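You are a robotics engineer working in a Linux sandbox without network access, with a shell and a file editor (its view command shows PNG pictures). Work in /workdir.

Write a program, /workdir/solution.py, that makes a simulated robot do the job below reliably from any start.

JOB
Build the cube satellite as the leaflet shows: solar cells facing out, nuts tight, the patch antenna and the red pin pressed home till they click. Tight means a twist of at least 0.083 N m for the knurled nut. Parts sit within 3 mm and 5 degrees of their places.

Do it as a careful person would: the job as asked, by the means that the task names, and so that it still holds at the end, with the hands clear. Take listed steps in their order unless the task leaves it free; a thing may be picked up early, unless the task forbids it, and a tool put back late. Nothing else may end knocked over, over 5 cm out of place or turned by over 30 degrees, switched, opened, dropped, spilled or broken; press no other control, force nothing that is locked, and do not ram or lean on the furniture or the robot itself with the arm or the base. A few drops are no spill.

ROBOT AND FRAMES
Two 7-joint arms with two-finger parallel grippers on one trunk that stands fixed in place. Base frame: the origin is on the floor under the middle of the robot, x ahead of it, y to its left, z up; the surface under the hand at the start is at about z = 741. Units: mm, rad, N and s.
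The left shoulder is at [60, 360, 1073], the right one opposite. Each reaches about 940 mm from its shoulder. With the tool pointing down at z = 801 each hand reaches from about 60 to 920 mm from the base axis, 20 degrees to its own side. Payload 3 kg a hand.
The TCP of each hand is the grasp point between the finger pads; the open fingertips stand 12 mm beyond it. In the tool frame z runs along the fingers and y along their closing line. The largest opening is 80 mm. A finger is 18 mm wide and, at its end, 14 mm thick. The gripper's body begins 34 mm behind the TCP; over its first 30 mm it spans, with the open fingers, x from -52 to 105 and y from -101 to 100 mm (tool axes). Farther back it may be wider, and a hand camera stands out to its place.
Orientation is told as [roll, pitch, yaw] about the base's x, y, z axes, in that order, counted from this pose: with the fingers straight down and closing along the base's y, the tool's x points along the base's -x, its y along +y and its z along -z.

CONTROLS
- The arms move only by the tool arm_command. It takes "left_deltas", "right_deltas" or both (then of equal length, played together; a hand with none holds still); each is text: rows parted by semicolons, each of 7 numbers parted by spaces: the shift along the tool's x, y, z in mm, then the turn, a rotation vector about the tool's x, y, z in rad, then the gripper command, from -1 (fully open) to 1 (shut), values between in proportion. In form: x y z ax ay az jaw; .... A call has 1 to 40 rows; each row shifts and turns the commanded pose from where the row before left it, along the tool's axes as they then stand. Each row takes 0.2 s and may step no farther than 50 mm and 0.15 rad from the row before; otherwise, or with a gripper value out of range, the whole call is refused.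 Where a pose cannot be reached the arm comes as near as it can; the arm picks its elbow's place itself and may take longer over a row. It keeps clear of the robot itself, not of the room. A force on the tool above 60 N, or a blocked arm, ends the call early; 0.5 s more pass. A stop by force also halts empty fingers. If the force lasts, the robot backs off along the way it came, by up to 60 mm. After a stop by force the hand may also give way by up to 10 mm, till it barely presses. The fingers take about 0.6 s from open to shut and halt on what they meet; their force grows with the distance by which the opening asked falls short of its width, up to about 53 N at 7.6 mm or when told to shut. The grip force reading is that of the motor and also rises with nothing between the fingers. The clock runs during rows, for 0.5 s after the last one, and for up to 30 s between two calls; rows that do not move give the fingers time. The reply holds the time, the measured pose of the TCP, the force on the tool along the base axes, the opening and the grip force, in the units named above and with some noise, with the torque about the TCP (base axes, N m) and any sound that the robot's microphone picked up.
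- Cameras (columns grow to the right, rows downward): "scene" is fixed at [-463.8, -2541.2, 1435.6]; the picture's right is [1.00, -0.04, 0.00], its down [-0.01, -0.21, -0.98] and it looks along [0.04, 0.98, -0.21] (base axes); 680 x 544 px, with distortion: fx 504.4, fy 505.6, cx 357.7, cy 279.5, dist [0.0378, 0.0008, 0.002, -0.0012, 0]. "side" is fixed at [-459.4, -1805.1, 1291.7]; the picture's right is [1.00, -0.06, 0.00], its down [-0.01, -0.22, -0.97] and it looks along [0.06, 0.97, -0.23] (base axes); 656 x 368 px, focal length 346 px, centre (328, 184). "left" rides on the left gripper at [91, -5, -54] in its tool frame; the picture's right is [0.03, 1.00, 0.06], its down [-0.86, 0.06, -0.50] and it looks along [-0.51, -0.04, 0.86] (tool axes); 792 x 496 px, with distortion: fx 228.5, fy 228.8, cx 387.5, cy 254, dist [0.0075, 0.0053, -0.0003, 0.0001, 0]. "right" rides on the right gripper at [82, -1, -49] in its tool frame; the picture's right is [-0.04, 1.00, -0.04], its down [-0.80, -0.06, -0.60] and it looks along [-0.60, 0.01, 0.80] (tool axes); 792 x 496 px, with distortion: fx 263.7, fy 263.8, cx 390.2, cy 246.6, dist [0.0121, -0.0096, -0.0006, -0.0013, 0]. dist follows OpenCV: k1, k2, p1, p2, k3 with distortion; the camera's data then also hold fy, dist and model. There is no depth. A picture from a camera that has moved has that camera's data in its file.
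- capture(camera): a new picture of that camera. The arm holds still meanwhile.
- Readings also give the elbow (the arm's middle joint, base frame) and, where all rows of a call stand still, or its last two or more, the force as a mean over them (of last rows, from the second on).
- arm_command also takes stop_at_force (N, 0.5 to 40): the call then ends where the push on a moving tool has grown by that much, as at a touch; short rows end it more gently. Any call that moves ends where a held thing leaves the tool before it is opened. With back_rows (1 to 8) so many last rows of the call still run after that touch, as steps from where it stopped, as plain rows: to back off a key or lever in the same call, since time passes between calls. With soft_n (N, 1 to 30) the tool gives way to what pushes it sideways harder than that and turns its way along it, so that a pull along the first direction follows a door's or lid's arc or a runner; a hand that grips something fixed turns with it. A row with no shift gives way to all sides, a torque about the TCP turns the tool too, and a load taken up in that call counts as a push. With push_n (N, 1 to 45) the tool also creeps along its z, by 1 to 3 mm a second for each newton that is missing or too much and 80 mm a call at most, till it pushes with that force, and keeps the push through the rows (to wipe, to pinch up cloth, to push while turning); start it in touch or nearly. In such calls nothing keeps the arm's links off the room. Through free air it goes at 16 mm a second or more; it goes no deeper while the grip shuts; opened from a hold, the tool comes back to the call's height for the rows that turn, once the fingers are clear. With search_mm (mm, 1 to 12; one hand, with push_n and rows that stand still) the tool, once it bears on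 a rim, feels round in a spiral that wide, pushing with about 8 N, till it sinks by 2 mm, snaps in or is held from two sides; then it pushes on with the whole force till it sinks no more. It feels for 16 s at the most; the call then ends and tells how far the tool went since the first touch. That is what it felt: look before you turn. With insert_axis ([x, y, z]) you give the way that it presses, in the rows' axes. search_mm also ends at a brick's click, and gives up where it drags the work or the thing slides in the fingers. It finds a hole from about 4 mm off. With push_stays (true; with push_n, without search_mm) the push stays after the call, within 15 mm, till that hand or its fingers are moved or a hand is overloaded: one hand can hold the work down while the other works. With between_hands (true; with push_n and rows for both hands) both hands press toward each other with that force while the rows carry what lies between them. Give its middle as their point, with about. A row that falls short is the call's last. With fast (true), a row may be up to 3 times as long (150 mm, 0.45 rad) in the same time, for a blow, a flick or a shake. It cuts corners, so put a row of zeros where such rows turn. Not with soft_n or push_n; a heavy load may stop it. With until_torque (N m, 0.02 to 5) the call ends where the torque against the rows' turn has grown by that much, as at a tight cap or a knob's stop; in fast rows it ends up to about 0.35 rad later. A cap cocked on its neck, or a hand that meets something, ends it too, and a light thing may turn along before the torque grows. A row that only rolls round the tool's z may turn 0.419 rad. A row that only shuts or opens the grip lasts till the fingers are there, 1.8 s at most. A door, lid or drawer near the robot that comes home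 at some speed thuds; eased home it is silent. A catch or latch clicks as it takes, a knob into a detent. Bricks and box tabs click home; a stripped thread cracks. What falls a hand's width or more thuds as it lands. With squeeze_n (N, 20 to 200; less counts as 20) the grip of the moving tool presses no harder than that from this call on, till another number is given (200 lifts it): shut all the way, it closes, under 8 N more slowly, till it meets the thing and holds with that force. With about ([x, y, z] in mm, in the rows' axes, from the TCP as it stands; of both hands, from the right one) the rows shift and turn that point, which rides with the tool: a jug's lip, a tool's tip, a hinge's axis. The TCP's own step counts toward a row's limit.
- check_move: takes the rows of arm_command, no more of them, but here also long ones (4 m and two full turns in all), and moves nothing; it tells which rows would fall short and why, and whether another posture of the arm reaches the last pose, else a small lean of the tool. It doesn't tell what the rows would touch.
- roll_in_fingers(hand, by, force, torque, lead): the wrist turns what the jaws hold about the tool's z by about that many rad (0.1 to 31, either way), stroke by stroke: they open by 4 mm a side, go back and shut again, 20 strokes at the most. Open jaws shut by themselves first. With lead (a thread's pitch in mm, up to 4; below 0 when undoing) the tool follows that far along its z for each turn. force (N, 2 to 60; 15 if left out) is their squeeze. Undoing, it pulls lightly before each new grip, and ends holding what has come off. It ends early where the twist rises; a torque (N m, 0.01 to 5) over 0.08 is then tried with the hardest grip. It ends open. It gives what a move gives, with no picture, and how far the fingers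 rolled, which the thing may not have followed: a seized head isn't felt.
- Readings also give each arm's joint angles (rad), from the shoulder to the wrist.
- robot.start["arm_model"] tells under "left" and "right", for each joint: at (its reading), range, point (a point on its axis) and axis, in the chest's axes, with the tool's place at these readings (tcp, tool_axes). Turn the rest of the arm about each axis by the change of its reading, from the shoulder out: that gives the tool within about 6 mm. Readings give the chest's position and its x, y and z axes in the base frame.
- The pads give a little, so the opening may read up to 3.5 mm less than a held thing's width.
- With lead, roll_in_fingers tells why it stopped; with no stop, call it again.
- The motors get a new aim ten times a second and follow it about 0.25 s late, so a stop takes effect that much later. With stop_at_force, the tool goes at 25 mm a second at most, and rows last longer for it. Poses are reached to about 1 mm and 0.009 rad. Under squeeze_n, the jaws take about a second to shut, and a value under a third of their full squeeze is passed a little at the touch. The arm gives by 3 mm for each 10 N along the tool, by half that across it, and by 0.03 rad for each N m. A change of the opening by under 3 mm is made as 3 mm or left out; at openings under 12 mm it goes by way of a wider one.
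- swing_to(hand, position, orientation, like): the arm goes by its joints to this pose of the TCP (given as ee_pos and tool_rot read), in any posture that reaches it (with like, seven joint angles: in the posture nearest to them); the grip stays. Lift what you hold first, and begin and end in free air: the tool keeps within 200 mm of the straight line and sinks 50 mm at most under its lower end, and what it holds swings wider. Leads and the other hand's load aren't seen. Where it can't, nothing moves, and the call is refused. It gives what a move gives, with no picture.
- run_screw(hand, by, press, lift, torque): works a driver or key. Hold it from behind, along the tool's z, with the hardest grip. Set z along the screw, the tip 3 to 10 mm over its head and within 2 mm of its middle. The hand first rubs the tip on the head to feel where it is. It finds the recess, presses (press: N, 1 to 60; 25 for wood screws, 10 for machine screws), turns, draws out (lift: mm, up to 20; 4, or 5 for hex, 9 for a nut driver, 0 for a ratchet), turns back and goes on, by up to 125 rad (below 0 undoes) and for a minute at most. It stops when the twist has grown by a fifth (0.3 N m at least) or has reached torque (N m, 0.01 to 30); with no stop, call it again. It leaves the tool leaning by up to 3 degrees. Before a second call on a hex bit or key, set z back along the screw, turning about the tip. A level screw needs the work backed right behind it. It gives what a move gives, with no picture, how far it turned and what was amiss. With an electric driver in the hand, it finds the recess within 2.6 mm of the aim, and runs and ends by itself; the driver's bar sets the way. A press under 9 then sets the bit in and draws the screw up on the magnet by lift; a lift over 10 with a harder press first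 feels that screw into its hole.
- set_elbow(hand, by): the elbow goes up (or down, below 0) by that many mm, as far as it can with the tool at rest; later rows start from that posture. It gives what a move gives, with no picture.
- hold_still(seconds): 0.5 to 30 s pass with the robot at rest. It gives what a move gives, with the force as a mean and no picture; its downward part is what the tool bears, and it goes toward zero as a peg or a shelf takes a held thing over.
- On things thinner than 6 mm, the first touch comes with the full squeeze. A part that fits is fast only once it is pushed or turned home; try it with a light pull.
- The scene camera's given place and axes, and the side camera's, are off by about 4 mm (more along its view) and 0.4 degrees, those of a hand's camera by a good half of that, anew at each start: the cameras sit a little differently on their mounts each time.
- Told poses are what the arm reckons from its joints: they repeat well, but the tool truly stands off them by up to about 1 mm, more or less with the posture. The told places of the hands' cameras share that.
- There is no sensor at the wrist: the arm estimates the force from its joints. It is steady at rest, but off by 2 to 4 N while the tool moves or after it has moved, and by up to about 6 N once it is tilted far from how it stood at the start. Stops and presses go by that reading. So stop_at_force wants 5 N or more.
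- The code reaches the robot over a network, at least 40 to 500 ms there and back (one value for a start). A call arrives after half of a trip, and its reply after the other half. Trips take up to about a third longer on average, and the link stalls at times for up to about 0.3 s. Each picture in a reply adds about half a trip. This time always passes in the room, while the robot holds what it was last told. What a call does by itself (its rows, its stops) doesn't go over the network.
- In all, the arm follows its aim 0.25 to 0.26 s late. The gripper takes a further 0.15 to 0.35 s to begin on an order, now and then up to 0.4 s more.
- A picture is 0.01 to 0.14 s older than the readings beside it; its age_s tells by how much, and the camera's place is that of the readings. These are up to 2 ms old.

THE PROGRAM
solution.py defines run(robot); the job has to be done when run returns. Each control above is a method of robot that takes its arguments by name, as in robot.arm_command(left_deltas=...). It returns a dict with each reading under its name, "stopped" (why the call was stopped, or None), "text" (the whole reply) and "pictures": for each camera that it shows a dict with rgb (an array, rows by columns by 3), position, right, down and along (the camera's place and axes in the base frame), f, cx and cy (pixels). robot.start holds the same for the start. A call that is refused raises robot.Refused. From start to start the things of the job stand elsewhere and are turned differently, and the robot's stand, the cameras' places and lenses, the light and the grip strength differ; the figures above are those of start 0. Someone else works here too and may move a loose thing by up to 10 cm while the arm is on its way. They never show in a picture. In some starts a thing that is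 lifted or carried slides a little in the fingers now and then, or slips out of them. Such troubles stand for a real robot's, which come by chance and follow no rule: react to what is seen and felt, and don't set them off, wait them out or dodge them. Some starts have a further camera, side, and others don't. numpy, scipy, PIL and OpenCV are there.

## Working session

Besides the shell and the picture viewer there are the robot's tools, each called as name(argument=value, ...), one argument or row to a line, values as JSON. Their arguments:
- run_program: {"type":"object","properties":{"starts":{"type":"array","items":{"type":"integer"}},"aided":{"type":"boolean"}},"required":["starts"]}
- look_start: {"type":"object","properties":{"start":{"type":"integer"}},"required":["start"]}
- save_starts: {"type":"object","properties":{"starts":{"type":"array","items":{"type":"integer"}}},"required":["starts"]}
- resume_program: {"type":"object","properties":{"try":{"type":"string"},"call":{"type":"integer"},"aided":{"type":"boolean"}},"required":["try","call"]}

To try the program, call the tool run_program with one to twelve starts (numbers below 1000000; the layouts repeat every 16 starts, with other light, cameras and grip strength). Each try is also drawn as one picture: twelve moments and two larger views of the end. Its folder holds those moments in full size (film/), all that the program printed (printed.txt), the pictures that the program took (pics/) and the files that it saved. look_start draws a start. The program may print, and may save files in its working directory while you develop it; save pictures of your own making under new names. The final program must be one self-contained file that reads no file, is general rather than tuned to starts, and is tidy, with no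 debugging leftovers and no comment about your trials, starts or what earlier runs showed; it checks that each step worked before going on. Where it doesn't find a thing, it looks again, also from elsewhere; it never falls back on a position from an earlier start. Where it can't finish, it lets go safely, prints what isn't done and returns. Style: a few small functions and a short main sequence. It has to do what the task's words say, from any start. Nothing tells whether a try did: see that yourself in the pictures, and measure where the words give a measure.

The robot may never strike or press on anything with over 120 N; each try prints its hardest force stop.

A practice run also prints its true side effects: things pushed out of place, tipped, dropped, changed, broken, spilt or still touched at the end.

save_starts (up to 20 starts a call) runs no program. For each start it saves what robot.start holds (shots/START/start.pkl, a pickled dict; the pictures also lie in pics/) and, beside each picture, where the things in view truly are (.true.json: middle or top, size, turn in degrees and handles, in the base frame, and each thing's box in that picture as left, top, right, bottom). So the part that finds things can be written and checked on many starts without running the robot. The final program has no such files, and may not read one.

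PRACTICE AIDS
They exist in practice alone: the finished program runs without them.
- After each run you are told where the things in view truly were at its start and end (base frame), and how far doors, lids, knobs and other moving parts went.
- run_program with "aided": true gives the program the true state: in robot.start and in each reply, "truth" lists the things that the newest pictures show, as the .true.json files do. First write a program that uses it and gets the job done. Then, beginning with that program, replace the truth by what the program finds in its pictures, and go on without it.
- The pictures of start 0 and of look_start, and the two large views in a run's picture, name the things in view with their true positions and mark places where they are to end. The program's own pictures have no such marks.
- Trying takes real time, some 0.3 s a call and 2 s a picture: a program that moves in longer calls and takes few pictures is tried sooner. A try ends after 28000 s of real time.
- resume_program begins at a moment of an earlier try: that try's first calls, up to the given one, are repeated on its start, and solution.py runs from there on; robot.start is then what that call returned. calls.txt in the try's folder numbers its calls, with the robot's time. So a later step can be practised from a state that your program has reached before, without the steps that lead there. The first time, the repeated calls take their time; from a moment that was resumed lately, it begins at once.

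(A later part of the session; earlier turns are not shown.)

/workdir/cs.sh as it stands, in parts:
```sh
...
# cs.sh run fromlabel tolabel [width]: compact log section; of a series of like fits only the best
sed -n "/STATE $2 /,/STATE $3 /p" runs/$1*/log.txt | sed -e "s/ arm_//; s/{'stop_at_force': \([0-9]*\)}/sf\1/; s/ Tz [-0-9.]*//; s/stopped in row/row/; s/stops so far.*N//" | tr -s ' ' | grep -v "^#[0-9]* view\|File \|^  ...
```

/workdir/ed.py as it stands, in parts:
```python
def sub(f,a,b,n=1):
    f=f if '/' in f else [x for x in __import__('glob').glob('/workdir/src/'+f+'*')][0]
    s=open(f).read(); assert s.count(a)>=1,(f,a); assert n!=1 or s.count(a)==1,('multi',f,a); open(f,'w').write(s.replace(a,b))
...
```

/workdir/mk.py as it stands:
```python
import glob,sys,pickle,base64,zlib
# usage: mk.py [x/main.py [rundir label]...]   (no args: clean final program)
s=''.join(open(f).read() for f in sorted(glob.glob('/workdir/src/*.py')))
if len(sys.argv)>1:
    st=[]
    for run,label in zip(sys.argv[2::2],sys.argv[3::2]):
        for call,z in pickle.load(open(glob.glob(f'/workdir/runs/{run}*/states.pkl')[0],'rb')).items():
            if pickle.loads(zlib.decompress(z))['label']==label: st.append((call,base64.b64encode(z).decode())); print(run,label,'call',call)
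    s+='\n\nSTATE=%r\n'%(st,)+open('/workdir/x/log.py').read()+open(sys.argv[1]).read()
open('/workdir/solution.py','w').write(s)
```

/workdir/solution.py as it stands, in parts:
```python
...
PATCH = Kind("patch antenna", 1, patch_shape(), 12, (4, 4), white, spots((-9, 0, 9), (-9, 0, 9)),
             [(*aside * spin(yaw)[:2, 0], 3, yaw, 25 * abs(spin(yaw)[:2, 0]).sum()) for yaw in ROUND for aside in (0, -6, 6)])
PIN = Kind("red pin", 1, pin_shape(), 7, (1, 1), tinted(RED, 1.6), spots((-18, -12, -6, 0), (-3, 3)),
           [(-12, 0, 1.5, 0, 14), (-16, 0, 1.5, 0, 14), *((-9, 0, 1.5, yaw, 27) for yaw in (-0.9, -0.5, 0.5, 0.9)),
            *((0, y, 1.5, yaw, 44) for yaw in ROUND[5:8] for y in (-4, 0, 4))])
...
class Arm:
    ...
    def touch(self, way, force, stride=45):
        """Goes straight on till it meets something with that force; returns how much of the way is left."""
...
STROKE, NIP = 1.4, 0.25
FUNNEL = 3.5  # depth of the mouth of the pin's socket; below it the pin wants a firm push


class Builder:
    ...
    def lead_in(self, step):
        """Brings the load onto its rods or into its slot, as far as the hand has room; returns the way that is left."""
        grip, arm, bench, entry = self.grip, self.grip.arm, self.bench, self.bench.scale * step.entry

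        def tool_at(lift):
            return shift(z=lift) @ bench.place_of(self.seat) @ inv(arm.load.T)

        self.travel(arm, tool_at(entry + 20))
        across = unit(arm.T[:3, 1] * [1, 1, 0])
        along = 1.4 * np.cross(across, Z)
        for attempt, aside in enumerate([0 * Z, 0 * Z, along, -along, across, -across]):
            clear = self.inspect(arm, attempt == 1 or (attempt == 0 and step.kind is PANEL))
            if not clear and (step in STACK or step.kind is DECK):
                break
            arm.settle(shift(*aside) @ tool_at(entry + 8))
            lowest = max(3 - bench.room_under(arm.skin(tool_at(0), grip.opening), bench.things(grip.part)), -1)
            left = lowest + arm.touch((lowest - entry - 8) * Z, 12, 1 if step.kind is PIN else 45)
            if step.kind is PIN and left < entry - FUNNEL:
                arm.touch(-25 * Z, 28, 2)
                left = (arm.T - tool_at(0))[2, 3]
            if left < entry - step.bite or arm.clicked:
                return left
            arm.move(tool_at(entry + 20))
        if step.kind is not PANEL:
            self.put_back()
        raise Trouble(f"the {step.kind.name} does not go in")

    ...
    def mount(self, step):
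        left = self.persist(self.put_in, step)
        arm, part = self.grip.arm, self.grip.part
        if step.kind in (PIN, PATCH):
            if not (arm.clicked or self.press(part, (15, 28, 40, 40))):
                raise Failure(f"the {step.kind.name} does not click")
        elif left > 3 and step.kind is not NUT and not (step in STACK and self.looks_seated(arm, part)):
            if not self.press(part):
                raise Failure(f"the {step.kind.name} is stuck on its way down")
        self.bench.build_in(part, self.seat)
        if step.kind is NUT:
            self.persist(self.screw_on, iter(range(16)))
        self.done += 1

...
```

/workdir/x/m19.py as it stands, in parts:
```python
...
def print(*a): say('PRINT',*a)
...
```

```bash
cd /workdir && awk '/STATE step16/{f=1} f' runs/044_start105/log.txt | grep -v "best_slid\|^#[0-9]* view\|sightings\|<genexpr>\|find_frame_again\|is_seen" | sed -e "s/ arm_//; s/{'stop_at_force': \([0-9]*\)}/sf\1/; s/ Tz [-0-9.]*//; s/stopped in row/row/" | tr -s ' ' | grep "sf1\|PRINT\|true\|firm\|follow\|squeeze" | cut -c1-170 | head -90
```

```text
 fit 1264 follow patch antenna [117] sup 0.47 at [ 703.2 -364.55 740.68] 68.9 moved [ 0.6 -1.35 -0.09] [-0. -0. 0.56]
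 fit 1265 follow patch antenna [117] sup 0.91 at [ 701.84 -367.72 740.55] 68.6 moved [-2.85 -1.26 -0.22] [-0. -0. 0.28]
#496 r sf10 [ 707.5 -369.3 755.5] F [ 0.1 -0.8 0.3] w 32.9 0.0 q0.8,0.4 
#497 r {'squeeze_n': 200} [ 707.5 -369.3 755.6] F [-0.2 -0.9 0.4] w 24.1 42.6 q0.8,0.4 
 fit 1266 firm patch antenna [118] sup 0.31 at [667.23 -28.51 884.4 ] -137.9 moved [ 0.01 -1.38 -0.24] [-0.03 -0.01 0.1 ]
 fit 1267 follow frame [118] sup 0.62 at [667.67 -30.08 736.4 ] -138.1 moved [0.86 0.07 0.06] [-0. -0. -0.21]
 fit 1268 follow frame [118] sup 0.62 at [667.66 -30.09 736.4 ] -138.1 moved [0.88 0.07 0.06] [-0. -0. -0.2]
 fit 1270 firm patch antenna [118, 119] sup 0.43 at [667.6 -28.9 884.49] -138.0 moved [-0. -0.84 -0.15] [ 0. -0.01 0.06]
#504 r sf12 [664.9 -24.4 882.4] F [ 0.2 -2.4 0.8] w 24.1 43.2 q0.6,-0.0 row 2 (right hand): FORCE
 fit 1283 firm patch antenna [120] sup 0.35 at [667.79 -27.86 886.09] -138.0 moved [ 0.01 -0.76 -0.12] [-0.01 -0. -0.01]
 fit 1284 follow frame [120] sup 0.56 at [668.16 -29.99 736.51] -137.8 moved [-0.44 0.26 0.11] [-0. -0. 0.26]
 fit 1285 follow frame [120] sup 0.54 at [668.23 -29.94 736.55] -137.9 moved [-0.52 0.27 0.15] [-0. -0. 0.17]
 fit 1287 firm patch antenna [120, 121] sup 0.48 at [667.81 -27.89 886.12] -137.9 moved [ 0.01 -0.73 -0.08] [-0.04 -0. 0.01]
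#511 r sf12 [666. -26.8 883.3] F [-0.3 -2.1 1.9] w 24.1 42.9 q0.6,-0.0 row 2 (right hand): FORCE
 fit 1300 firm patch antenna [122] sup 0.38 at [669.74 -29.5 885.58] -137.9 moved [ 0. -0.01 -0. ] [ 0. -0.01 0.05]
 fit 1301 follow frame [122] sup 0.57 at [668.23 -29.86 736.52] -137.8 moved [-0.15 -0.05 0.01] [-0. -0. -0.03]
 fit 1302 follow frame [122] sup 0.57 at [668.23 -29.86 736.52] -137.8 moved [-0.15 -0.05 0.01] [-0. -0. -0.03]
 fit 1304 firm patch antenna [122, 123] sup 0.40 at [669.8 -29.53 885.59] -137.9 moved [-0.02 0.05 0.01] [-0.02 -0.01 0.07]
#518 r sf12 [666.8 -27.3 883.1] F [ 1.2 -1.3 1.5] w 24.1 43.2 q0.6,-0.0 row 2 (right hand): FORCE
 fit 1317 firm patch antenna [124] sup 0.40 at [668.89 -29.25 885.9 ] -137.9 moved [-0. 0. 0.01] [ 0.01 0. -0.05]
 fit 1318 follow frame [124] sup 0.57 at [668.1 -29.78 736.52] -137.9 moved [ 0.05 -0.15 0. ] [-0. -0. -0.04]
 fit 1319 follow frame [124] sup 0.57 at [668.1 -29.78 736.52] -137.9 moved [ 0.05 -0.15 0. ] [-0. -0. -0.04]
 fit 1321 firm patch antenna [124, 125] sup 0.44 at [668.94 -29.29 885.91] -137.8 moved [-0.01 0.07 0.01] [-0.03 -0.01 0.04]
#525 r sf12 [664.6 -24.5 882.1] F [ 0.1 -0.3 1.2] w 24.1 42.8 q0.6,-0.0 row 2 (right hand): FORCE
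 fit 1334 firm patch antenna [126] sup 0.38 at [669.24 -29.1 885.61] -137.8 moved [-0. 0.01 0. ] [-0.01 -0. 0. ]
 fit 1335 follow frame [126] sup 0.57 at [668.11 -29.87 736.48] -137.8 moved [ 0.05 0.07 -0.04] [-0. 0. 0.04]
 fit 1336 follow frame [126] sup 0.57 at [668.11 -29.87 736.48] -137.8 moved [ 0.05 0.07 -0.04] [-0. 0. 0.04]
 fit 1338 firm patch antenna [126, 127] sup 0.41 at [669.23 -29.13 885.62] -137.8 moved [0.02 0.02 0.01] [-0.03 -0.01 0.06]
#532 r sf12 [666.6 -25.4 883.1] F [ 0.7 -0.8 1.4] w 24.1 43.0 q0.6,-0.0 row 2 (right hand): FORCE
 fit 1351 firm patch antenna [128] sup 0.39 at [668.74 -28.89 885.63] -137.8 moved [-0. 0.06 0.02] [ 0.01 -0. 0.02]
 fit 1352 follow frame [128] sup 0.57 at [668.07 -29.8 736.5 ] -137.8 moved [-0.02 -0.08 0.01] [-0. -0. 0.]
 fit 1353 follow frame [128] sup 0.57 at [668.07 -29.8 736.5 ] -137.8 moved [-0.02 -0.08 0.01] [-0. -0. 0.]
 fit 1355 firm patch antenna [128, 129] sup 0.44 at [668.78 -28.91 885.65] -137.7 moved [-0.02 0.11 0.04] [-0.02 -0.01 0.09]
#539 r sf12 [665.8 -26.6 882.9] F [ 1.6 -1.7 -1. ] w 24.1 43.2 q0.6,-0.0 row 2 (right hand): FORCE
#542 r sf10 [ 705.4 -370.3 755.6] F [ 0.2 -0.6 1.8] w 24.1 43.5 q0.8,0.4 
PRINT Trouble: the patch antenna does not go in
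 fit 1368 follow patch antenna [134] sup 0.23 at [ 699.87 -364.88 740.75] 75.9 moved [-0.01 -0.28 0.01] [ 0. -0. 7.01]
 fit 1369 follow patch antenna [134] sup 0.90 at [ 699.75 -368.12 740.53] 68.4 moved [-3.08 -1.34 -0.21] [ 0. -0. -0.43]
#560 r sf10 [ 705. -370.8 755.5] F [ 1.8 -0.9 1.6] w 32.9 0.1 q1.1,0.9 
#561 r {'squeeze_n': 200} [ 705.1 -371.2 755.8] F [ 1.6 -2. 1.4] w 24.1 43.3 q1.1,0.9 
 fit 1370 firm patch antenna [135] sup 0.33 at [667.78 -28.12 884.12] -137.7 moved [ 0. -1.55 -0.25] [ 0.01 0. -0.02]
 fit 1371 follow frame [135] sup 0.53 at [668.03 -30.18 736.34] -137.9 moved [ 0.49 -0.18 0.11] [-0. -0. 0.]
 fit 1372 follow frame [135] sup 0.54 at [668.01 -30.19 736.34] -137.8 moved [ 0.52 -0.18 0.1 ] [-0. -0. 0.05]
 fit 1373 follow frame [135] sup 0.21 at [666.7 -48.39 736.27] -158.8 moved [ 8.61 16.37 0.03] [-0. 0. -0.96]
 fit 1374 follow frame [135] sup 0.22 at [667.74 -44.51 736.27] -153.7 moved [ 7.31 12.59 0.03] [-0. 0. -0.8]
 fit 1375 follow frame [135] sup 0.25 at [668.19 -30.24 736.23] -147.0 moved [ 0.41 0.05 -0. ] [0. 0. 0.85]
 fit 1376 follow frame [135] sup 0.33 at [668.08 -30.21 736.23] -141.6 moved [ 0.48 -0.08 -0. ] [0. 0. 1.25]
 fit 1377 follow frame [135] sup 0.54 at [668.01 -30.21 736.28] -137.8 moved [ 0.53 -0.16 0.05] [-0. -0. 0.06]
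 fit 1378 follow frame [135] sup 0.36 at [668.02 -30.08 736.25] -133.6 moved [ 0.41 -0.29 0.01] [-0. 0. -0.68]
 fit 1379 follow frame [135] sup 0.25 at [667.74 -29.72 736.26] -129.2 moved [ 0.27 -0.77 0.02] [-0. 0. -1.35]
 fit 1380 follow frame [135] sup 0.17 at [666.52 -24.13 736.22] -123.9 moved [-3.83 -4.85 -0.02] [ 0. -0. -1.]
 fit 1381 follow frame [135] sup 0.18 at [667.94 -29.99 736.24] -118.0 moved [ 0.28 -0.5 0.01] [ 0. -0. -0.15]
 fit 1383 firm patch antenna [135, 136] sup 0.44 at [667.77 -28.11 884.09] -137.7 moved [ 0.01 -1.56 -0.29] [ 0.02 -0.01 0.02]
#568 r sf12 [666.5 -27.1 883.6] F [ 0.8 -1.3 1.8] w 24.1 42.6 q0.7,0.5 row 2 (right hand): FORCE
 fit 1396 firm patch antenna [137] sup 0.37 at [668.66 -29.36 885.02] -138.0 moved [ 0. -0.55 -0.1 ] [-0.02 -0.01 0.14]
 fit 1397 follow frame [137] sup 0.58 at [668.13 -29.79 736.27] -137.7 moved [-0.37 -0.24 -0.01] [-0. -0. 0.09]
 fit 1398 follow frame [137] sup 0.58 at [668.13 -29.79 736.27] -137.7 moved [-0.37 -0.24 -0.01] [-0. -0. 0.09]
 fit 1400 firm patch antenna [137, 138] sup 0.39 at [668.66 -29.37 885.04] -138.0 moved [ 0.01 -0.54 -0.08] [-0.02 -0.01 0.13]
#575 r sf12 [667.6 -26.3 883.4] F [-0.5 -0.3 0.6] w 24.1 43.0 q0.7,0.5 row 2 (right hand): FORCE
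 fit 1413 firm patch antenna [139] sup 0.44 at [669.93 -29.3 885.85] -137.6 moved [-0. 0.06 0.02] [-0. -0.02 0.15]
 fit 1414 follow frame [139] sup 0.58 at [667.98 -30.03 736.41] -137.9 moved [0.27 0.08 0.14] [-0. -0. -0.13]
 fit 1415 follow frame [139] sup 0.59 at [667.96 -30.07 736.38] -137.8 moved [0.31 0.09 0.11] [-0. -0. -0.08]
 fit 1417 firm patch antenna [139, 140] sup 0.41 at [669.94 -29.28 885.87] -137.5 moved [-0.02 0.06 0.04] [-0.01 -0.02 0.17]
#582 r sf12 [667.1 -26.8 883.5] F [ 0.9 -2.8 1.2] w 24.1 42.7 q0.7,0.5 row 2 (right hand): FORCE
 fit 1430 firm patch antenna [141] sup 0.39 at [668.5 -29.09 885.7 ] -137.6 moved [-0. 0.11 0.02] [ 0. 0. -0.02]
 fit 1431 follow frame [141] sup 0.57 at [668.06 -29.9 736.42] -137.8 moved [-0.2 -0.06 0.04] [-0. -0. 0.02]
 fit 1432 follow frame [141] sup 0.57 at [668.06 -29.9 736.42] -137.8 moved [-0.2 -0.06 0.04] [-0. -0. 0.02]
 fit 1434 firm patch antenna [141, 142] sup 0.39 at [668.44 -29.14 885.73] -137.5 moved [0.08 0.11 0.05] [-0.01 -0. 0.07]
#589 r sf12 [664.7 -24.8 882. ] F [-0.2 -1.8 0.4] w 24.1 42.6 q0.7,0.5 row 2 (right hand): FORCE
 fit 1447 firm patch antenna [143] sup 0.37 at [668.2 -29.4 885.81] -137.5 moved [ 0. 0.08 -0.02] [-0.03 0. -0.01]
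 fit 1448 follow frame [143] sup 0.57 at [667.99 -29.89 736.43] -137.8 moved [ 0.04 -0.05 0. ] [-0. -0. -0.02]
 fit 1449 follow frame [143] sup 0.57 at [667.99 -29.89 736.43] -137.8 moved [ 0.04 -0.05 0. ] [-0. -0. -0.02]
 fit 1451 firm patch antenna [143, 144] sup 0.40 at [668.2 -29.39 885.8 ] -137.5 moved [-0.01 0.08 -0.02] [-0.03 -0.01 0.04]
#596 r sf12 [667.7 -24.8 883.2] F [ 0.2 -2.4 1.8] w 24.1 43.1 q0.7,0.5 row 2 (right hand): FORCE
 fit 1464 firm patch antenna [145] sup 0.43 at [669.92 -28.79 886.18] -137.5 moved [-0. 0.19 0.02] [-0.01 -0. 0.01]
 fit 1465 follow frame [145] sup 0.56 at [668.2 -30. 736.48] -137.9 moved [-0.08 0.22 0.05] [-0. -0. -0.09]
 fit 1466 follow frame [145] sup 0.56 at [668.2 -30. 736.48] -137.9 moved [-0.08 0.22 0.05] [-0. -0. -0.09]
 fit 1468 firm patch antenna [145, 146] sup 0.43 at [669.95 -28.8 886.18] -137.4 moved [-0.02 0.21 0.03] [-0.03 -0.01 0.06]
#603 r sf12 [665.4 -27.1 883.1] F [-0.4 -0.7 2.6] w 24.1 43.2 q0.7,0.5 row 2 (right hand): FORCE
#606 r sf10 [ 705.4 -369.9 756.8] F [ 0.1 -2.4 3.1] w 24.1 43.1 q1.0,0.8 
PRINT Trouble: the patch antenna does not go in
 fit 1481 follow patch antenna [151] sup 0.90 at [ 700.58 -367.66 740.52] 68.4 moved [-1.77 -1.3 -0.22] [-0. -0. 1.1]
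 fit 1482 follow patch antenna [151] sup 0.90 at [ 700.6 -367.67 740.52] 68.4 moved [-1.78 -1.31 -0.22] [-0. -0. 1.09]
#625 r sf10 [ 705.9 -369.9 756.4] F [ 1. -1.6 1.2] w 32.9 0.1 q0.9,0.6 
#626 r {'squeeze_n': 200} [ 705.9 -369.9 756.4] F [ 1. -1.4 1.3] w 24.1 43.0 q0.9,0.6 
 fit 1483 firm patch antenna [152] sup 0.46 at [668.08 -29.02 887.26] -137.7 moved [ 0. -1.2 -0.2] [-0.02 -0.01 0.11]
 fit 1484 follow frame [152] sup 0.58 at [668.05 -29.9 736.4 ] -137.9 moved [ 0.49 -0.08 0.14] [-0. -0. 0.19]
 fit 1485 follow frame [152] sup 0.58 at [668.04 -29.91 736.39] -137.8 moved [ 0.5 -0.07 0.13] [-0. -0. 0.2]
 fit 1487 firm patch antenna [152, 153] sup 0.53 at [667.9 -29.06 887.26] -137.5 moved [ 0.16 -1.28 -0.2 ] [-0.01 -0.03 0.26]
#633 r sf12 [666.1 -25.7 883.9] F [-0.2 0.4 1.8] w 24.1 42.8 q0.7,0.2 row 2 (right hand): FORCE
```

```bash
cd /workdir && awk '/^#626/{f=1} f' runs/044_start105/log.txt | grep -v "best_slid\|^#[0-9]* view\|sightings\|<genexpr>\|find_frame_again\|is_seen" | sed -e "s/ arm_//; s/{'stop_at_force': \([0-9]*\)}/sf\1/; s/ Tz [-0-9.]*//; s/stopped in row/row/" | tr -s ' ' | cut -c1-190 | head -60; grep -m1 "^table" runs/044_start105/log.txt | cut -c1-200; echo; for d in runs/04[34]*; do echo "$(basename $d) $(awk '/STATE step16/{f=1} f' $d/log.txt | grep "stop_at_force': 12" | sed 's/.*\[ *[-0-9.]* *[-0-9.]* *\([0-9.]*\) *\] F.*Tz[^h|]*\(.\{0,14\}\).*/\1 \2/' | tr '\n' ';' | cut -c1-200)"; done
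```

```text
#626 r {'squeeze_n': 200} [ 705.9 -369.9 756.4] F [ 1. -1.4 1.3] w 24.1 43.0 q0.9,0.6 
#627 r [665. -25.7 903.4] F [ 0.8 -0.6 1.3] w 24.1 43.0 q0.6,0.2 
 fit 1483 firm patch antenna [152] sup 0.46 at [668.08 -29.02 887.26] -137.7 moved [ 0. -1.2 -0.2] [-0.02 -0.01 0.11]
 fit 1484 follow frame [152] sup 0.58 at [668.05 -29.9 736.4 ] -137.9 moved [ 0.49 -0.08 0.14] [-0. -0. 0.19]
 fit 1485 follow frame [152] sup 0.58 at [668.04 -29.91 736.39] -137.8 moved [ 0.5 -0.07 0.13] [-0. -0. 0.2]
#629 l [ 711.2 190.4 1007. ] F [-0.4 -2.4 -1.9] w 79.5 0.2 q0.6,-0.8 
#631 l [ 419.1 479.3 1078.7] F [-0.3 -2.2 0.7] w 79.5 0.1 q-0.7,-0.7 
 fit 1486 watch frame [153] sup 0.62 at [668.05 -29.9 736.4 ] -137.9 moved [-0. 0. 0.] [-0. -0. -0.]
 fit 1487 firm patch antenna [152, 153] sup 0.53 at [667.9 -29.06 887.26] -137.5 moved [ 0.16 -1.28 -0.2 ] [-0.01 -0.03 0.26]
#632 r [665.3 -26.2 889.2] F [-0.1 -1.2 2.7] w 24.1 43.1 q0.7,0.2 
#633 r sf12 [666.1 -25.7 883.9] F [-0.2 0.4 1.8] w 24.1 42.8 q0.7,0.2 row 2 (right hand): FORCE
#634 r [666.3 -25.6 902. ] F [ 0.6 -1.5 0.2] w 24.1 43.7 q0.6,0.3 
 fit 1500 firm patch antenna [154] sup 0.43 at [669.4 -29.14 885.74] -138.0 moved [-0. 0.23 0.02] [-0.01 -0.01 0.05]
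 fit 1501 follow frame [154] sup 0.57 at [668.13 -29.84 736.4 ] -137.8 moved [-0.1 0.01 0. ] [-0. -0. 0.01]
 fit 1502 follow frame [154] sup 0.57 at [668.13 -29.84 736.4 ] -137.8 moved [-0.1 0.01 0. ] [-0. -0. 0.01]
#636 l [ 710.7 190.2 1006.1] F [ 1.7 -2.6 -1.8] w 79.5 0.0 q0.6,-0.8 
#638 l [ 420.4 480.3 1079.1] F [-1.6 -2. -0.6] w 79.5 0.0 q-0.7,-0.7 
 fit 1503 watch frame [155] sup 0.62 at [668.13 -29.84 736.4 ] -137.8 moved [-0. -0. 0.] [-0. 0. -0.]
 fit 1504 firm patch antenna [154, 155] sup 0.42 at [669.47 -29.14 885.74] -137.9 moved [-0.05 0.27 0.03] [-0.03 -0.02 0.1 ]
#639 r [665. -25.9 889.8] F [-0.8 -1.7 1. ] w 24.1 42.8 q0.7,0.2 
#640 r sf12 [666.3 -25.2 883.7] F [-1.2 -3.4 12.4] w 24.1 43.1 q0.7,0.2 
#641 r [666.3 -25.2 883.6] F [ 0.4 -2.4 0.7] w 32.2 0.0 q0.7,0.2 
#642 r [665.4 -25.8 925.9] F [ 1.7 -0.7 -0.4] w 32.2 0.1 q0.6,0.3 
#643 r [665.5 -25.8 925.9] F [ 1.8 -0.6 -0.8] w 79.9 0.0 q0.6,0.3 
#644 r [667.8 -29.9 944.9] F [0.7 0.6 0.6] w 0.0 33.4 q0.7,0.7 
#645 r [667.8 -29.8 944.9] F [0.6 0.3 0.4] w 0.0 33.5 q0.7,0.7 
#646 r sf8 [668.1 -29.8 886.2] F [ 0.1 -0.4 1.3] w 0.0 32.8 q0.8,0.6 row 3 (right hand): FORCE
#647 r sf15 [668.1 -29.8 884.9] F [ 0.6 -1. 0. ] w 0.0 33.4 q0.8,0.6 heard: snap | row 1 (right hand): FORCE
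#648 r [668.2 -29.5 888.9] F [-0.8 -1.2 0.7] w 0.0 33.2 q0.7,0.6 
#649 r [668.2 -29.5 887.7] F [-1.2 -1.6 1.3] w 0.0 33.5 q0.8,0.6 
#650 r [668.3 -31. 945. ] F [ 2.8 -0.7 2.1] w 0.0 33.2 q0.7,0.6 
#651 r [668.3 -30.9 944.9] F [ 2.8 -0.8 2.1] w 79.9 0.1 q0.7,0.6 
 true satellite frame [668.0, -30.0, 799.0] -138.0 0 [735.0, 862.0]
 true antenna deck [668.0, -30.0, 843.0] -138.0 0 [818.0, 867.0]
=== STATE step17 call 651 t 1557.5 1582.0 real 2140
PRINT done
#652 r [668. -30.3 999.7] F [ 1.3 -0.2 0.3] w 79.9 0.1 q0.6,0.7 
#653 r [ 420.1 -480.4 1079. ] F [ 0.2 -0.8 1.2] w 79.9 0.1 q-0.6,0.3 
table 736.7944303648046 size 127.7278855827632 [array([ 0.75, -0.84,  0.79]), array([-1.06,  0.29, -1.82])] [('rack', 73), ('ante', 67), ('radi', 64), ('batt', 54), ('comp', 67), ('patc', 48), ('knur'

043_start100 867.5 ht hand): FORC;
043_start101 893.3 ht hand): FORC;889.6 heard: snap | ;
043_start102 886.3 ;
043_start107 892.9 ;
043_start108 877.6 heard: snap;
043_start92 877.5 heard: snap;
043_start94 886.2 heard: snap | ;
043_start95 887.2 hand): FORCE;887.2 hand): FORCE;887.6 hand): FORCE;887.3 hand): FORCE;888.1 hand): FORCE;883.9 ;
043_start96 884.1 ht hand): FORC;884. ht hand): FORC;883.8 ;
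043_start97 893.9 ;
043_start98 876.9 ;
043_start99 
044_start103 876.9 ;
044_start104 880. heard: snap;
044_start105 882.4 ht hand): FORC;883.3 ht hand): FORC;883.1 ht hand): FORC;882.1 ht hand): FORC;883.1 ht hand): FORC;882.9 ht hand): FORC;883.6 ht hand): FORC;883.4 ht hand): FORC;883.5 ht hand): FORC;882. ht han
044_start106 878.5 ;
044_start109 877.9 ;
044_start110 886.4 heard: snap | ;
044_start111 
044_start112 884.5 ht hand): FORC;884.7 ;
044_start115 
044_start123 890.9 heard: snap | ;
044_start124 879.3 ;
044_start99 885.3 hand): FORCE;
```

```bash
cd /workdir && for d in runs/03[5-9]* runs/04[0234]*; do [ -f $d/log.txt ] && echo "$(basename $d) $(awk '/STATE step16/{f=1} f' $d/log.txt | grep -E "stop_at_force': (12|15|28|40|8)\}" | python3 -c "
import sys,re
for l in sys.stdin:
    f=re.search(r\"force': (\d+)\",l).group(1); z=re.search(r'([0-9.]+) *\] F',l).group(1)
    print(f+':'+z+('F' if 'FORCE' in l else '')+('*' if 'snap' in l else ''),end=' ')
" | cut -c1-170)"; done | awk 'NF>1'
```

```text
038_start55 12:873.2F* 
038_start58 12:879.1F 12:876.3F* 
038_start60 12:886.F 8:888.2F 15:887.F* 
038_start61 12:876.6* 
038_start62 12:885.F 8:894.3F 15:893.1F* 
038_start63 12:890.8 8:893.4F 15:892.2F* 
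038_start64 12:890.1 8:890.9F 15:889.8F* 
038_start65 12:888.7* 
038_start66 12:874.3F 8:882.3F 15:881.3F* 
038_start67 12:884.8* 
038_start70 12:883.1 8:892.F 15:890.8F* 
039_start69 12:892.5F 12:888.9* 
039_start71 12:877.3 8:882.3F 15:881.3F* 
039_start72 12:880.5F* 
039_start73 12:882.5 8:885.F* 
039_start74 12:875.2F 8:884.3F 15:883.4F* 
039_start75 12:897.1* 
039_start76 12:887.6 8:887.9F 15:887.F* 
039_start77 12:881.6F 12:881.9F 12:883.1F 12:881.1 8:880.9F 15:879.8F* 
039_start78 12:890.9 8:895.4F 15:894.7F* 
039_start79 12:895.8 8:893.9F 15:892.9F* 
039_start80 12:888.2F 8:890.2F 15:888.9F* 
040_start68 12:866.7* 
040_start79 12:893.4 8:893.5F 15:892.4F* 
040_start80 12:887.8F 8:891.3F 15:890.2F* 
040_start81 12:890.6 8:898.7F 15:897.6F* 
040_start82 12:875.5 8:882.8F 15:881.8F* 
040_start83 12:884.5 8:893.9F 15:892.7F* 
040_start84 12:866.3F 8:875.F 15:874.3F* 
040_start85 12:889.5F* 
040_start86 12:881.1* 
040_start87 12:873.6* 
040_start88 12:881.9* 
040_start89 12:876.5F* 
043_start100 12:867.5F 8:875.5F 15:874.8F* 
043_start101 12:893.3F 12:889.6F* 
043_start102 12:886.3 8:891.6F* 
043_start107 12:892.9 8:900.7F 15:899.8F* 
043_start108 12:877.6* 
043_start92 12:877.5* 
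043_start94 12:886.2F* 
043_start95 12:887.2F 12:887.2F 12:887.6F 12:887.3F 12:888.1F 12:883.9 8:893.2F 15:892.3F* 
043_start96 12:884.1F 12:884.F 12:883.8 8:890.7F 15:889.2F* 
043_start97 12:893.9 8:899.2F 15:898.1F* 
043_start98 12:876.9 8:882.9F 15:881.8F* 
044_start103 12:876.9 8:883.2F 15:882.3F* 
044_start104 12:880.* 
044_start105 12:882.4F 12:883.3F 12:883.1F 12:882.1F 12:883.1F 12:882.9F 12:883.6F 12:883.4F 12:883.5F 12:882.F 12:883.2F 12:883.1F 12:883.9F 12:883.7 8:886.2F 15:884.9F* 
044_start106 12:878.5 8:884.4F 15:883.5F* 
044_start109 12:877.9 8:880.5F 15:879.6F* 
044_start110 12:886.4F* 
044_start112 12:884.5F 12:884.7 8:890.7F 15:889.5F* 
044_start123 12:890.9F* 
044_start124 12:879.3 8:888.1F 15:887.F* 
044_start99 12:885.3F 8:894.5F 15:893.7F* 
```

```bash
cd /workdir && cat ed.py && python3 - <<'E'
from ed import *
sub('i_','''FUNNEL = 3.5  # depth of the mouth of the pin's socket; below it the pin wants a firm push
''','''SOCKETS = {PIN: (3.5, 28), PATCH: (1.0, 18)}  # depth of the socket's mouth, and the push that the part wants below it
''')
sub('i_','''            if step.kind is PIN and left < entry - FUNNEL:
                arm.touch(-25 * Z, 28, 2)
''','''            mouth, push = SOCKETS.get(step.kind, (np.inf, 0))
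            if left < entry - mouth and not arm.clicked:
                arm.touch(-25 * Z, push, 2)
''')
sub('i_','''        if step.kind in (PIN, PATCH):
            if not (arm''','''        if step.kind in SOCKETS:
            if not (arm''')
E
python3 mk.py x/m19.py && grep -n "SOCKETS\|FUNNEL" solution.py
```

```text
def sub(f,a,b,n=1):
    f=f if '/' in f else [x for x in __import__('glob').glob('/workdir/src/'+f+'*')][0]
    s=open(f).read(); assert s.count(a)>=1,(f,a); assert n!=1 or s.count(a)==1,('multi',f,a); open(f,'w').write(s.replace(a,b))
def cut(f,a,b,new=''):
    f=f if '/' in f else [x for x in __import__('glob').glob('/workdir/src/'+f+'*')][0]
    s=open(f).read(); i=s.index(a); j=s.index(b,i+1) if b else len(s); open(f,'w').write(s[:i]+new+s[j:])
1313:SOCKETS = {PIN: (3.5, 28), PATCH: (1.0, 18)}  # depth of the socket's mouth, and the push that the part wants below it
1582:            mouth, push = SOCKETS.get(step.kind, (np.inf, 0))
1694:        if step.kind in SOCKETS:
```

run_program(
  starts=[105,111,115,95,113,114,116,117],
  aided=true,
)

```text
start 105: the program ran to its end; ended at 1227 s after 509 calls; force stops 0; side effects: none; picture: runs/045_start105/film.png
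truly, at the start (base frame, mm): satellite frame middle [668.0, -31.0, 799.0], turned -138.0 degrees; battery board middle [821.0, 231.0, 754.0], turned 103.0 degrees; spacer bar middle [851.0, -319.0, 753.0], turned 110.0 degrees; spacer bar middle [865.0, -361.0, 753.0], turned 91.0 degrees; computer board middle [688.0, 375.0, 754.0], turned -58.0 degrees; spacer bar middle [830.0, -400.0, 753.0], turned 89.0 degrees; spacer bar middle [821.0, -445.0, 753.0], turned 123.0 degrees; radio board middle [692.0, 228.0, 747.0], turned -86.0 degrees; antenna deck middle [846.0, 389.0, 764.0], turned -55.0 degrees; solar panel middle [804.0, -186.0, 787.0], turned -98.0 degrees; solar panel middle [839.0, -191.0, 787.0], turned -98.0 degrees; solar panel middle [873.0, -196.0, 787.0], turned -98.0 degrees; solar panel middle [907.0, -201.0, 787.0], turned -98.0 degrees; knurled nut middle [796.0, -293.0, 748.0], turned -28.0 degrees; knurled nut middle [767.0, -350.0, 748.0], turned 14.0 degrees; knurled nut middle [774.0, -399.0, 748.0], turned -45.0 degrees
truly, at the end (base frame, mm): satellite frame middle [670.0, -25.0, 799.0], turned -138.0 degrees; battery board middle [669.0, -25.0, 772.0], turned -138.0 degrees; computer board middle [670.0, -26.0, 801.0], turned -139.0 degrees; spacer bar middle [647.0, -50.0, 773.0], turned -138.0 degrees; radio board middle [670.0, -25.0, 824.0], turned -138.0 degrees; antenna deck middle [670.0, -25.0, 843.0], turned -138.0 degrees; solar panel middle [638.0, 9.0, 799.0], turned -138.0 degrees; solar panel middle [635.0, -56.0, 799.0], turned -48.0 degrees; solar panel middle [704.0, 5.0, 799.0], turned 132.0 degrees; solar panel middle [700.0, -60.0, 799.0], turned 42.0 degrees; knurled nut middle [628.0, -28.0, 861.0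], turned -176.0 degrees; knurled nut middle [667.0, -72.0, 861.0], turned -124.0 degrees; knurled nut middle [674.0, 19.0, 861.0], turned 177.0 degrees; knurled nut middle [714.0, -26.0, 861.0], turned -39.0 degrees; patch antenna middle [670.0, -25.0, 867.0], turned 41.0 degrees; safety pin middle [646.0, 1.0, 858.0], turned -179.0 degrees
done

start 111: the program ran to its end; ended at 1306 s after 467 calls; force stops 0; side effects: none; picture: runs/045_start111/film.png
truly, at the start (base frame, mm): satellite frame middle [626.0, -137.0, 807.0], turned 1.0 degrees; battery board middle [845.0, -327.0, 763.0], turned 172.0 degrees; spacer bar middle [771.0, 307.0, 762.0], turned -80.0 degrees; spacer bar middle [821.0, 287.0, 762.0], turned 128.0 degrees; computer board middle [817.0, -501.0, 763.0], turned -97.0 degrees; spacer bar middle [854.0, 253.0, 762.0], turned 155.0 degrees; spacer bar middle [886.0, 213.0, 762.0], turned -5.0 degrees; radio board middle [708.0, -467.0, 757.0], turned -16.0 degrees; antenna deck middle [674.0, -326.0, 773.0], turned -41.0 degrees; solar panel middle [784.0, -123.0, 795.0], turned -97.0 degrees; solar panel middle [818.0, -127.0, 795.0], turned -97.0 degrees; solar panel middle [851.0, -131.0, 795.0], turned -97.0 degrees; solar panel middle [885.0, -135.0, 795.0], turned -97.0 degrees; knurled nut middle [727.0, 243.0, 757.0], turned -154.0 degrees; knurled nut middle [764.0, 208.0, 757.0], turned -17.0 degrees; knurled nut middle [786.0, 183.0, 757.0], turned 165.0 degrees
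truly, at the end (base frame, mm): satellite frame middle [722.0, 469.0, 807.0], turned 46.0 degrees; battery board middle [722.0, 469.0, 780.0], turned 46.0 degrees; spacer bar middle [699.0, 446.0, 782.0], turned -134.0 degrees; spacer bar middle [741.0, 495.0, 782.0], turned -134.0 degrees; computer board middle [722.0, 469.0, 810.0], turned 46.0 degrees; spacer bar middle [699.0, 445.0, 811.0], turned -134.0 degrees; spacer bar middle [741.0, 495.0, 811.0], turned 46.0 degrees; antenna deck middle [721.0, 469.0, 850.0], turned 46.0 degrees; solar panel middle [755.0, 437.0, 807.0], turned 46.0 degrees; solar panel middle [689.0, 501.0, 807.0], turned -134.0 degrees; solar panel middle [690.0, 436.0, 807.0], turned -44.0 degrees; solar panel middle [754.0, 502.0, 807.0], turned 136.0 degrees; knurled nut middle [678.0, 466.0, 868.0], turned -109.0 degrees; knurled nut middle [720.0, 515.0, 868.0], turned 29.0 degrees; knurled nut middle [720.0, 425.0, 868.0], turned -149.0 degrees; patch antenna middle [721.0, 469.0, 874.0], turned 46.0 degrees
done

start 115: the program ran to its end; ended at 903 s after 385 calls; force stops 0; side effects: none; picture: runs/045_start115/film.png
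truly, at the start (base frame, mm): satellite frame middle [782.0, 80.0, 809.0], turned -107.0 degrees; battery board middle [788.0, -414.0, 765.0], turned -172.0 degrees; spacer bar middle [792.0, 275.0, 765.0], turned 147.0 degrees; spacer bar middle [755.0, 303.0, 765.0], turned -180.0 degrees; computer board middle [789.0, -287.0, 765.0], turned 130.0 degrees; spacer bar middle [713.0, 297.0, 765.0], turned -21.0 degrees; spacer bar middle [659.0, 287.0, 765.0], turned -180.0 degrees; radio board middle [646.0, -399.0, 759.0], turned -42.0 degrees; antenna deck middle [668.0, -274.0, 775.0], turned -93.0 degrees; solar panel middle [732.0, -65.0, 797.0], turned -101.0 degrees; solar panel middle [765.0, -72.0, 797.0], turned -101.0 degrees; solar panel middle [798.0, -79.0, 797.0], turned -101.0 degrees; solar panel middle [831.0, -85.0, 797.0], turned -101.0 degrees; knurled nut middle [800.0, 349.0, 760.0], turned 58.0 degrees; knurled nut middle [753.0, 365.0, 760.0], turned -104.0 degrees; knurled nut middle [700.0, 354.0, 760.0], turned -12.0 degrees
truly, at the end (base frame, mm): satellite frame middle [653.0, 92.0, 809.0], turned -93.0 degrees; battery board middle [653.0, 92.0, 782.0], turned -93.0 degrees; computer board middle [653.0, 92.0, 811.0], turned -93.0 degrees; radio board middle [653.0, 92.0, 833.0], turned -93.0 degrees; antenna deck middle [653.0, 92.0, 851.0], turned -93.0 degrees; solar panel middle [608.0, 94.0, 809.0], turned -93.0 degrees; solar panel middle [650.0, 47.0, 809.0], turned -3.0 degrees; solar panel middle [655.0, 137.0, 809.0], turned 177.0 degrees; solar panel middle [698.0, 90.0, 809.0], turned 87.0 degrees; knurled nut middle [626.0, 62.0, 869.0], turned -33.0 degrees; knurled nut middle [626.0, 125.0, 869.0], turned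 160.0 degrees; knurled nut middle [684.0, 59.0, 869.0], turned -104.0 degrees; knurled nut middle [683.0, 122.0, 869.0], turned -166.0 degrees; patch antenna middle [653.0, 92.0, 875.0], turned -3.0 degrees; safety pin middle [619.0, 93.0, 866.0], turned -106.0 degrees
done

start 95: the program ran to its end; ended at 917 s after 312 calls; force stops 0; side effects: none; picture: runs/045_start95/film.png
truly, at the start (base frame, mm): satellite frame middle [626.0, -138.0, 807.0], turned 1.0 degrees; battery board middle [845.0, -328.0, 763.0], turned 172.0 degrees; spacer bar middle [772.0, 307.0, 762.0], turned -80.0 degrees; spacer bar middle [821.0, 287.0, 762.0], turned 128.0 degrees; computer board middle [817.0, -501.0, 763.0], turned -97.0 degrees; spacer bar middle [855.0, 252.0, 762.0], turned 155.0 degrees; spacer bar middle [886.0, 213.0, 762.0], turned -5.0 degrees; radio board middle [707.0, -467.0, 757.0], turned -16.0 degrees; antenna deck middle [674.0, -326.0, 773.0], turned -41.0 degrees; solar panel middle [784.0, -124.0, 795.0], turned -97.0 degrees; solar panel middle [817.0, -128.0, 795.0], turned -97.0 degrees; solar panel middle [851.0, -132.0, 795.0], turned -97.0 degrees; solar panel middle [885.0, -136.0, 795.0], turned -97.0 degrees; knurled nut middle [727.0, 243.0, 757.0], turned -154.0 degrees; knurled nut middle [764.0, 207.0, 757.0], turned -17.0 degrees; knurled nut middle [786.0, 182.0, 757.0], turned 165.0 degrees
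truly, at the end (base frame, mm): satellite frame middle [669.0, 20.0, 807.0], turned 16.0 degrees; battery board middle [669.0, 20.0, 780.0], turned 17.0 degrees; spacer bar middle [638.0, 11.0, 782.0], turned -163.0 degrees; spacer bar middle [699.0, 33.0, 782.0], turned 16.0 degrees; computer board middle [669.0, 21.0, 810.0], turned 16.0 degrees; spacer bar middle [639.0, 11.0, 811.0], turned -164.0 degrees; spacer bar middle [699.0, 33.0, 811.0], turned 16.0 degrees; radio board middle [669.0, 21.0, 832.0], turned 16.0 degrees; antenna deck middle [674.0, -326.0, 773.0], turned -41.0 degrees; solar panel middle [682.0, -24.0, 807.0], turned 16.0 degrees; solar panel middle [656.0, 64.0, 807.0], turned -164.0 degrees; solar panel middle [799.0, -185.0, 795.0], turned -132.0 degrees; solar panel middle [827.0, -209.0, 795.0], turned -132.0 degrees; knurled nut middle [727.0, 243.0, 757.0], turned -154.0 degrees; knurled nut middle [764.0, 207.0, 757.0], turned -17.0 degrees; knurled nut middle [786.0, 182.0, 757.0], turned 165.0 degrees
STOPPED the troubles do not end

start 113: the program ran to its end; ended at 1063 s after 445 calls; force stops 0; side effects: none; picture: runs/045_start113/film.png
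truly, at the start (base frame, mm): satellite frame middle [641.0, 29.0, 812.0], turned -172.0 degrees; battery board middle [814.0, 366.0, 768.0], turned 49.0 degrees; spacer bar middle [734.0, -137.0, 767.0], turned -72.0 degrees; spacer bar middle [743.0, -183.0, 767.0], turned -98.0 degrees; computer board middle [777.0, 506.0, 768.0], turned -169.0 degrees; spacer bar middle [782.0, -231.0, 767.0], turned 111.0 degrees; spacer bar middle [769.0, -269.0, 767.0], turned 128.0 degrees; radio board middle [700.0, 311.0, 761.0], turned -114.0 degrees; antenna deck middle [670.0, 446.0, 777.0], turned -69.0 degrees; solar panel middle [798.0, 31.0, 800.0], turned -86.0 degrees; solar panel middle [832.0, 33.0, 800.0], turned -86.0 degrees; solar panel middle [866.0, 35.0, 800.0], turned -86.0 degrees; solar panel middle [901.0, 38.0, 800.0], turned -86.0 degrees; knurled nut middle [680.0, -147.0, 761.0], turned -99.0 degrees; knurled nut middle [670.0, -204.0, 761.0], turned -104.0 degrees; knurled nut middle [704.0, -237.0, 761.0], turned 151.0 degrees
truly, at the end (base frame, mm): satellite frame middle [624.0, -46.0, 812.0], turned -172.0 degrees; battery board middle [624.0, -46.0, 785.0], turned -173.0 degrees; spacer bar middle [593.0, -54.0, 786.0], turned 8.0 degrees; spacer bar middle [656.0, -41.0, 786.0], turned 8.0 degrees; computer board middle [625.0, -46.0, 815.0], turned -172.0 degrees; spacer bar middle [593.0, -54.0, 816.0], turned -172.0 degrees; spacer bar middle [656.0, -42.0, 816.0], turned -173.0 degrees; radio board middle [625.0, -46.0, 838.0], turned -173.0 degrees; antenna deck middle [625.0, -45.0, 856.0], turned -172.0 degrees; solar panel middle [618.0, 0.0, 812.0], turned -173.0 degrees; solar panel middle [579.0, -52.0, 812.0], turned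 -82.0 degrees; solar panel middle [630.0, -91.0, 812.0], turned 8.0 degrees; solar panel middle [670.0, -40.0, 812.0], turned 98.0 degrees; knurled nut middle [597.0, -83.0, 873.0], turned 119.0 degrees; knurled nut middle [660.0, -71.0, 873.0], turned 84.0 degrees; knurled nut middle [653.0, -12.0, 873.0], turned -21.0 degrees
done

start 114: the program ran to its end; ended at 875 s after 377 calls; force stops 0; side effects: none; picture: runs/045_start114/film.png
truly, at the start (base frame, mm): satellite frame middle [837.0, 9.0, 797.0], turned -30.0 degrees; battery board middle [873.0, 294.0, 754.0], turned -13.0 degrees; spacer bar middle [809.0, -275.0, 753.0], turned 68.0 degrees; spacer bar middle [810.0, -304.0, 753.0], turned -116.0 degrees; computer board middle [857.0, 419.0, 754.0], turned -151.0 degrees; spacer bar middle [815.0, -338.0, 753.0], turned -109.0 degrees; spacer bar middle [800.0, -401.0, 753.0], turned -147.0 degrees; radio board middle [770.0, 246.0, 747.0], turned 104.0 degrees; antenna deck middle [741.0, 400.0, 763.0], turned 93.0 degrees; solar panel middle [707.0, -152.0, 785.0], turned -100.0 degrees; solar panel middle [740.0, -158.0, 785.0], turned -100.0 degrees; solar panel middle [773.0, -164.0, 785.0], turned -100.0 degrees; solar panel middle [806.0, -169.0, 785.0], turned -100.0 degrees; knurled nut middle [749.0, -239.0, 748.0], turned 167.0 degrees; knurled nut middle [711.0, -315.0, 748.0], turned -73.0 degrees; knurled nut middle [736.0, -338.0, 748.0], turned 24.0 degrees
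truly, at the end (base frame, mm): satellite frame middle [681.0, 19.0, 797.0], turned 0.0 degrees; battery board middle [681.0, 19.0, 771.0], turned 0.0 degrees; spacer bar middle [649.0, 19.0, 801.0], turned 0.0 degrees; spacer bar middle [713.0, 23.0, 772.0], turned 180.0 degrees; computer board middle [681.0, 19.0, 799.0], turned 0.0 degrees; spacer bar middle [713.0, 23.0, 801.0], turned 180.0 degrees; spacer bar middle [649.0, 19.0, 772.0], turned 0.0 degrees; radio board middle [681.0, 19.0, 822.0], turned 0.0 degrees; antenna deck middle [681.0, 19.0, 840.0], turned 1.0 degrees; solar panel middle [681.0, -26.0, 797.0], turned 0.0 degrees; solar panel middle [680.0, 64.0, 797.0], turned -180.0 degrees; solar panel middle [635.0, 19.0, 797.0], turned -90.0 degrees; solar panel middle [726.0, 19.0, 797.0], turned 90.0 degrees; knurled nut middle [713.0, -6.0, 857.0], turned 167.0 degrees; knurled nut middle [649.0, 48.0, 857.0], turned -71.0 degrees; knurled nut middle [649.0, -10.0, 857.0], turned 27.0 degrees
done

start 116: the program ran to its end; ended at 935 s after 394 calls; force stops 1, the hardest at 60 N; side effects: none; picture: runs/045_start116/film.png
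truly, at the start (base frame, mm): satellite frame middle [668.0, 68.0, 792.0], turned 22.0 degrees; battery board middle [735.0, 299.0, 750.0], turned 101.0 degrees; spacer bar middle [765.0, -185.0, 749.0], turned 128.0 degrees; spacer bar middle [769.0, -242.0, 749.0], turned -1.0 degrees; computer board middle [724.0, 412.0, 750.0], turned -169.0 degrees; spacer bar middle [831.0, -268.0, 749.0], turned 130.0 degrees; spacer bar middle [861.0, -296.0, 749.0], turned 105.0 degrees; radio board middle [598.0, 287.0, 743.0], turned 76.0 degrees; antenna deck middle [600.0, 404.0, 759.0], turned 51.0 degrees; solar panel middle [752.0, -47.0, 781.0], turned -73.0 degrees; solar panel middle [784.0, -38.0, 781.0], turned -73.0 degrees; solar panel middle [815.0, -28.0, 781.0], turned -73.0 degrees; solar panel middle [846.0, -19.0, 781.0], turned -73.0 degrees; knurled nut middle [722.0, -246.0, 744.0], turned 103.0 degrees; knurled nut middle [740.0, -301.0, 744.0], turned -123.0 degrees; knurled nut middle [767.0, -337.0, 744.0], turned 2.0 degrees
truly, at the end (base frame, mm): satellite frame middle [533.0, 23.0, 792.0], turned 52.0 degrees; battery board middle [533.0, 23.0, 766.0], turned 52.0 degrees; spacer bar middle [515.0, -1.0, 768.0], turned 52.0 degrees; computer board middle [534.0, 22.0, 795.0], turned 52.0 degrees; spacer bar middle [550.0, 49.0, 796.0], turned 52.0 degrees; radio board middle [534.0, 23.0, 816.0], turned 52.0 degrees; antenna deck middle [534.0, 23.0, 834.0], turned 52.0 degrees; solar panel middle [568.0, -4.0, 792.0], turned 52.0 degrees; solar panel middle [499.0, 50.0, 792.0], turned -128.0 degrees; solar panel middle [506.0, -12.0, 792.0], turned -38.0 degrees; solar panel middle [561.0, 57.0, 792.0], turned 142.0 degrees; knurled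 nut middle [492.0, 16.0, 852.0], turned 155.0 degrees; knurled nut middle [528.0, 67.0, 852.0], turned -71.0 degrees; knurled nut middle [536.0, -19.0, 852.0], turned 56.0 degrees; knurled nut middle [572.0, 32.0, 852.0], turned 23.0 degrees; patch antenna middle [534.0, 23.0, 857.0], turned 52.0 degrees
done

start 117: the program ran to its end; ended at 844 s after 362 calls; force stops 0; side effects: none; picture: runs/045_start117/film.png
truly, at the start (base frame, mm): satellite frame middle [705.0, 78.0, 812.0], turned -111.0 degrees; battery board middle [791.0, 274.0, 768.0], turned 91.0 degrees; spacer bar middle [780.0, -252.0, 767.0], turned 78.0 degrees; spacer bar middle [790.0, -285.0, 767.0], turned 88.0 degrees; computer board middle [646.0, 391.0, 768.0], turned -179.0 degrees; spacer bar middle [785.0, -324.0, 767.0], turned 73.0 degrees; spacer bar middle [800.0, -367.0, 767.0], turned 101.0 degrees; radio board middle [659.0, 270.0, 762.0], turned -27.0 degrees; antenna deck middle [771.0, 393.0, 778.0], turned 66.0 degrees; solar panel middle [761.0, -71.0, 801.0], turned -93.0 degrees; solar panel middle [795.0, -73.0, 801.0], turned -93.0 degrees; solar panel middle [829.0, -75.0, 801.0], turned -93.0 degrees; solar panel middle [863.0, -77.0, 801.0], turned -93.0 degrees; knurled nut middle [718.0, -216.0, 762.0], turned 132.0 degrees; knurled nut middle [700.0, -260.0, 762.0], turned 116.0 degrees; knurled nut middle [707.0, -307.0, 762.0], turned 43.0 degrees
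truly, at the end (base frame, mm): satellite frame middle [650.0, 69.0, 812.0], turned -81.0 degrees; battery board middle [650.0, 70.0, 786.0], turned -81.0 degrees; spacer bar middle [659.0, 38.0, 787.0], turned -81.0 degrees; spacer bar middle [645.0, 101.0, 816.0], turned -81.0 degrees; computer board middle [650.0, 69.0, 815.0], turned -81.0 degrees; spacer bar middle [645.0, 101.0, 787.0], turned -81.0 degrees; spacer bar middle [659.0, 38.0, 816.0], turned -82.0 degrees; radio board middle [650.0, 69.0, 838.0], turned -81.0 degrees; antenna deck middle [650.0, 69.0, 856.0], turned -81.0 degrees; solar panel middle [605.0, 62.0, 812.0], turned -81.0 degrees; solar panel middle [657.0, 24.0, 812.0], turned 9.0 degrees; solar panel middle [643.0, 114.0, 812.0], turned -171.0 degrees; solar panel middle [695.0, 76.0, 812.0], turned 99.0 degrees; knurled nut middle [630.0, 33.0, 874.0], turned 50.0 degrees; knurled nut middle [674.0, 106.0, 874.0], turned 5.0 degrees; knurled nut middle [688.0, 42.0, 874.0], turned -38.0 degrees
done
```

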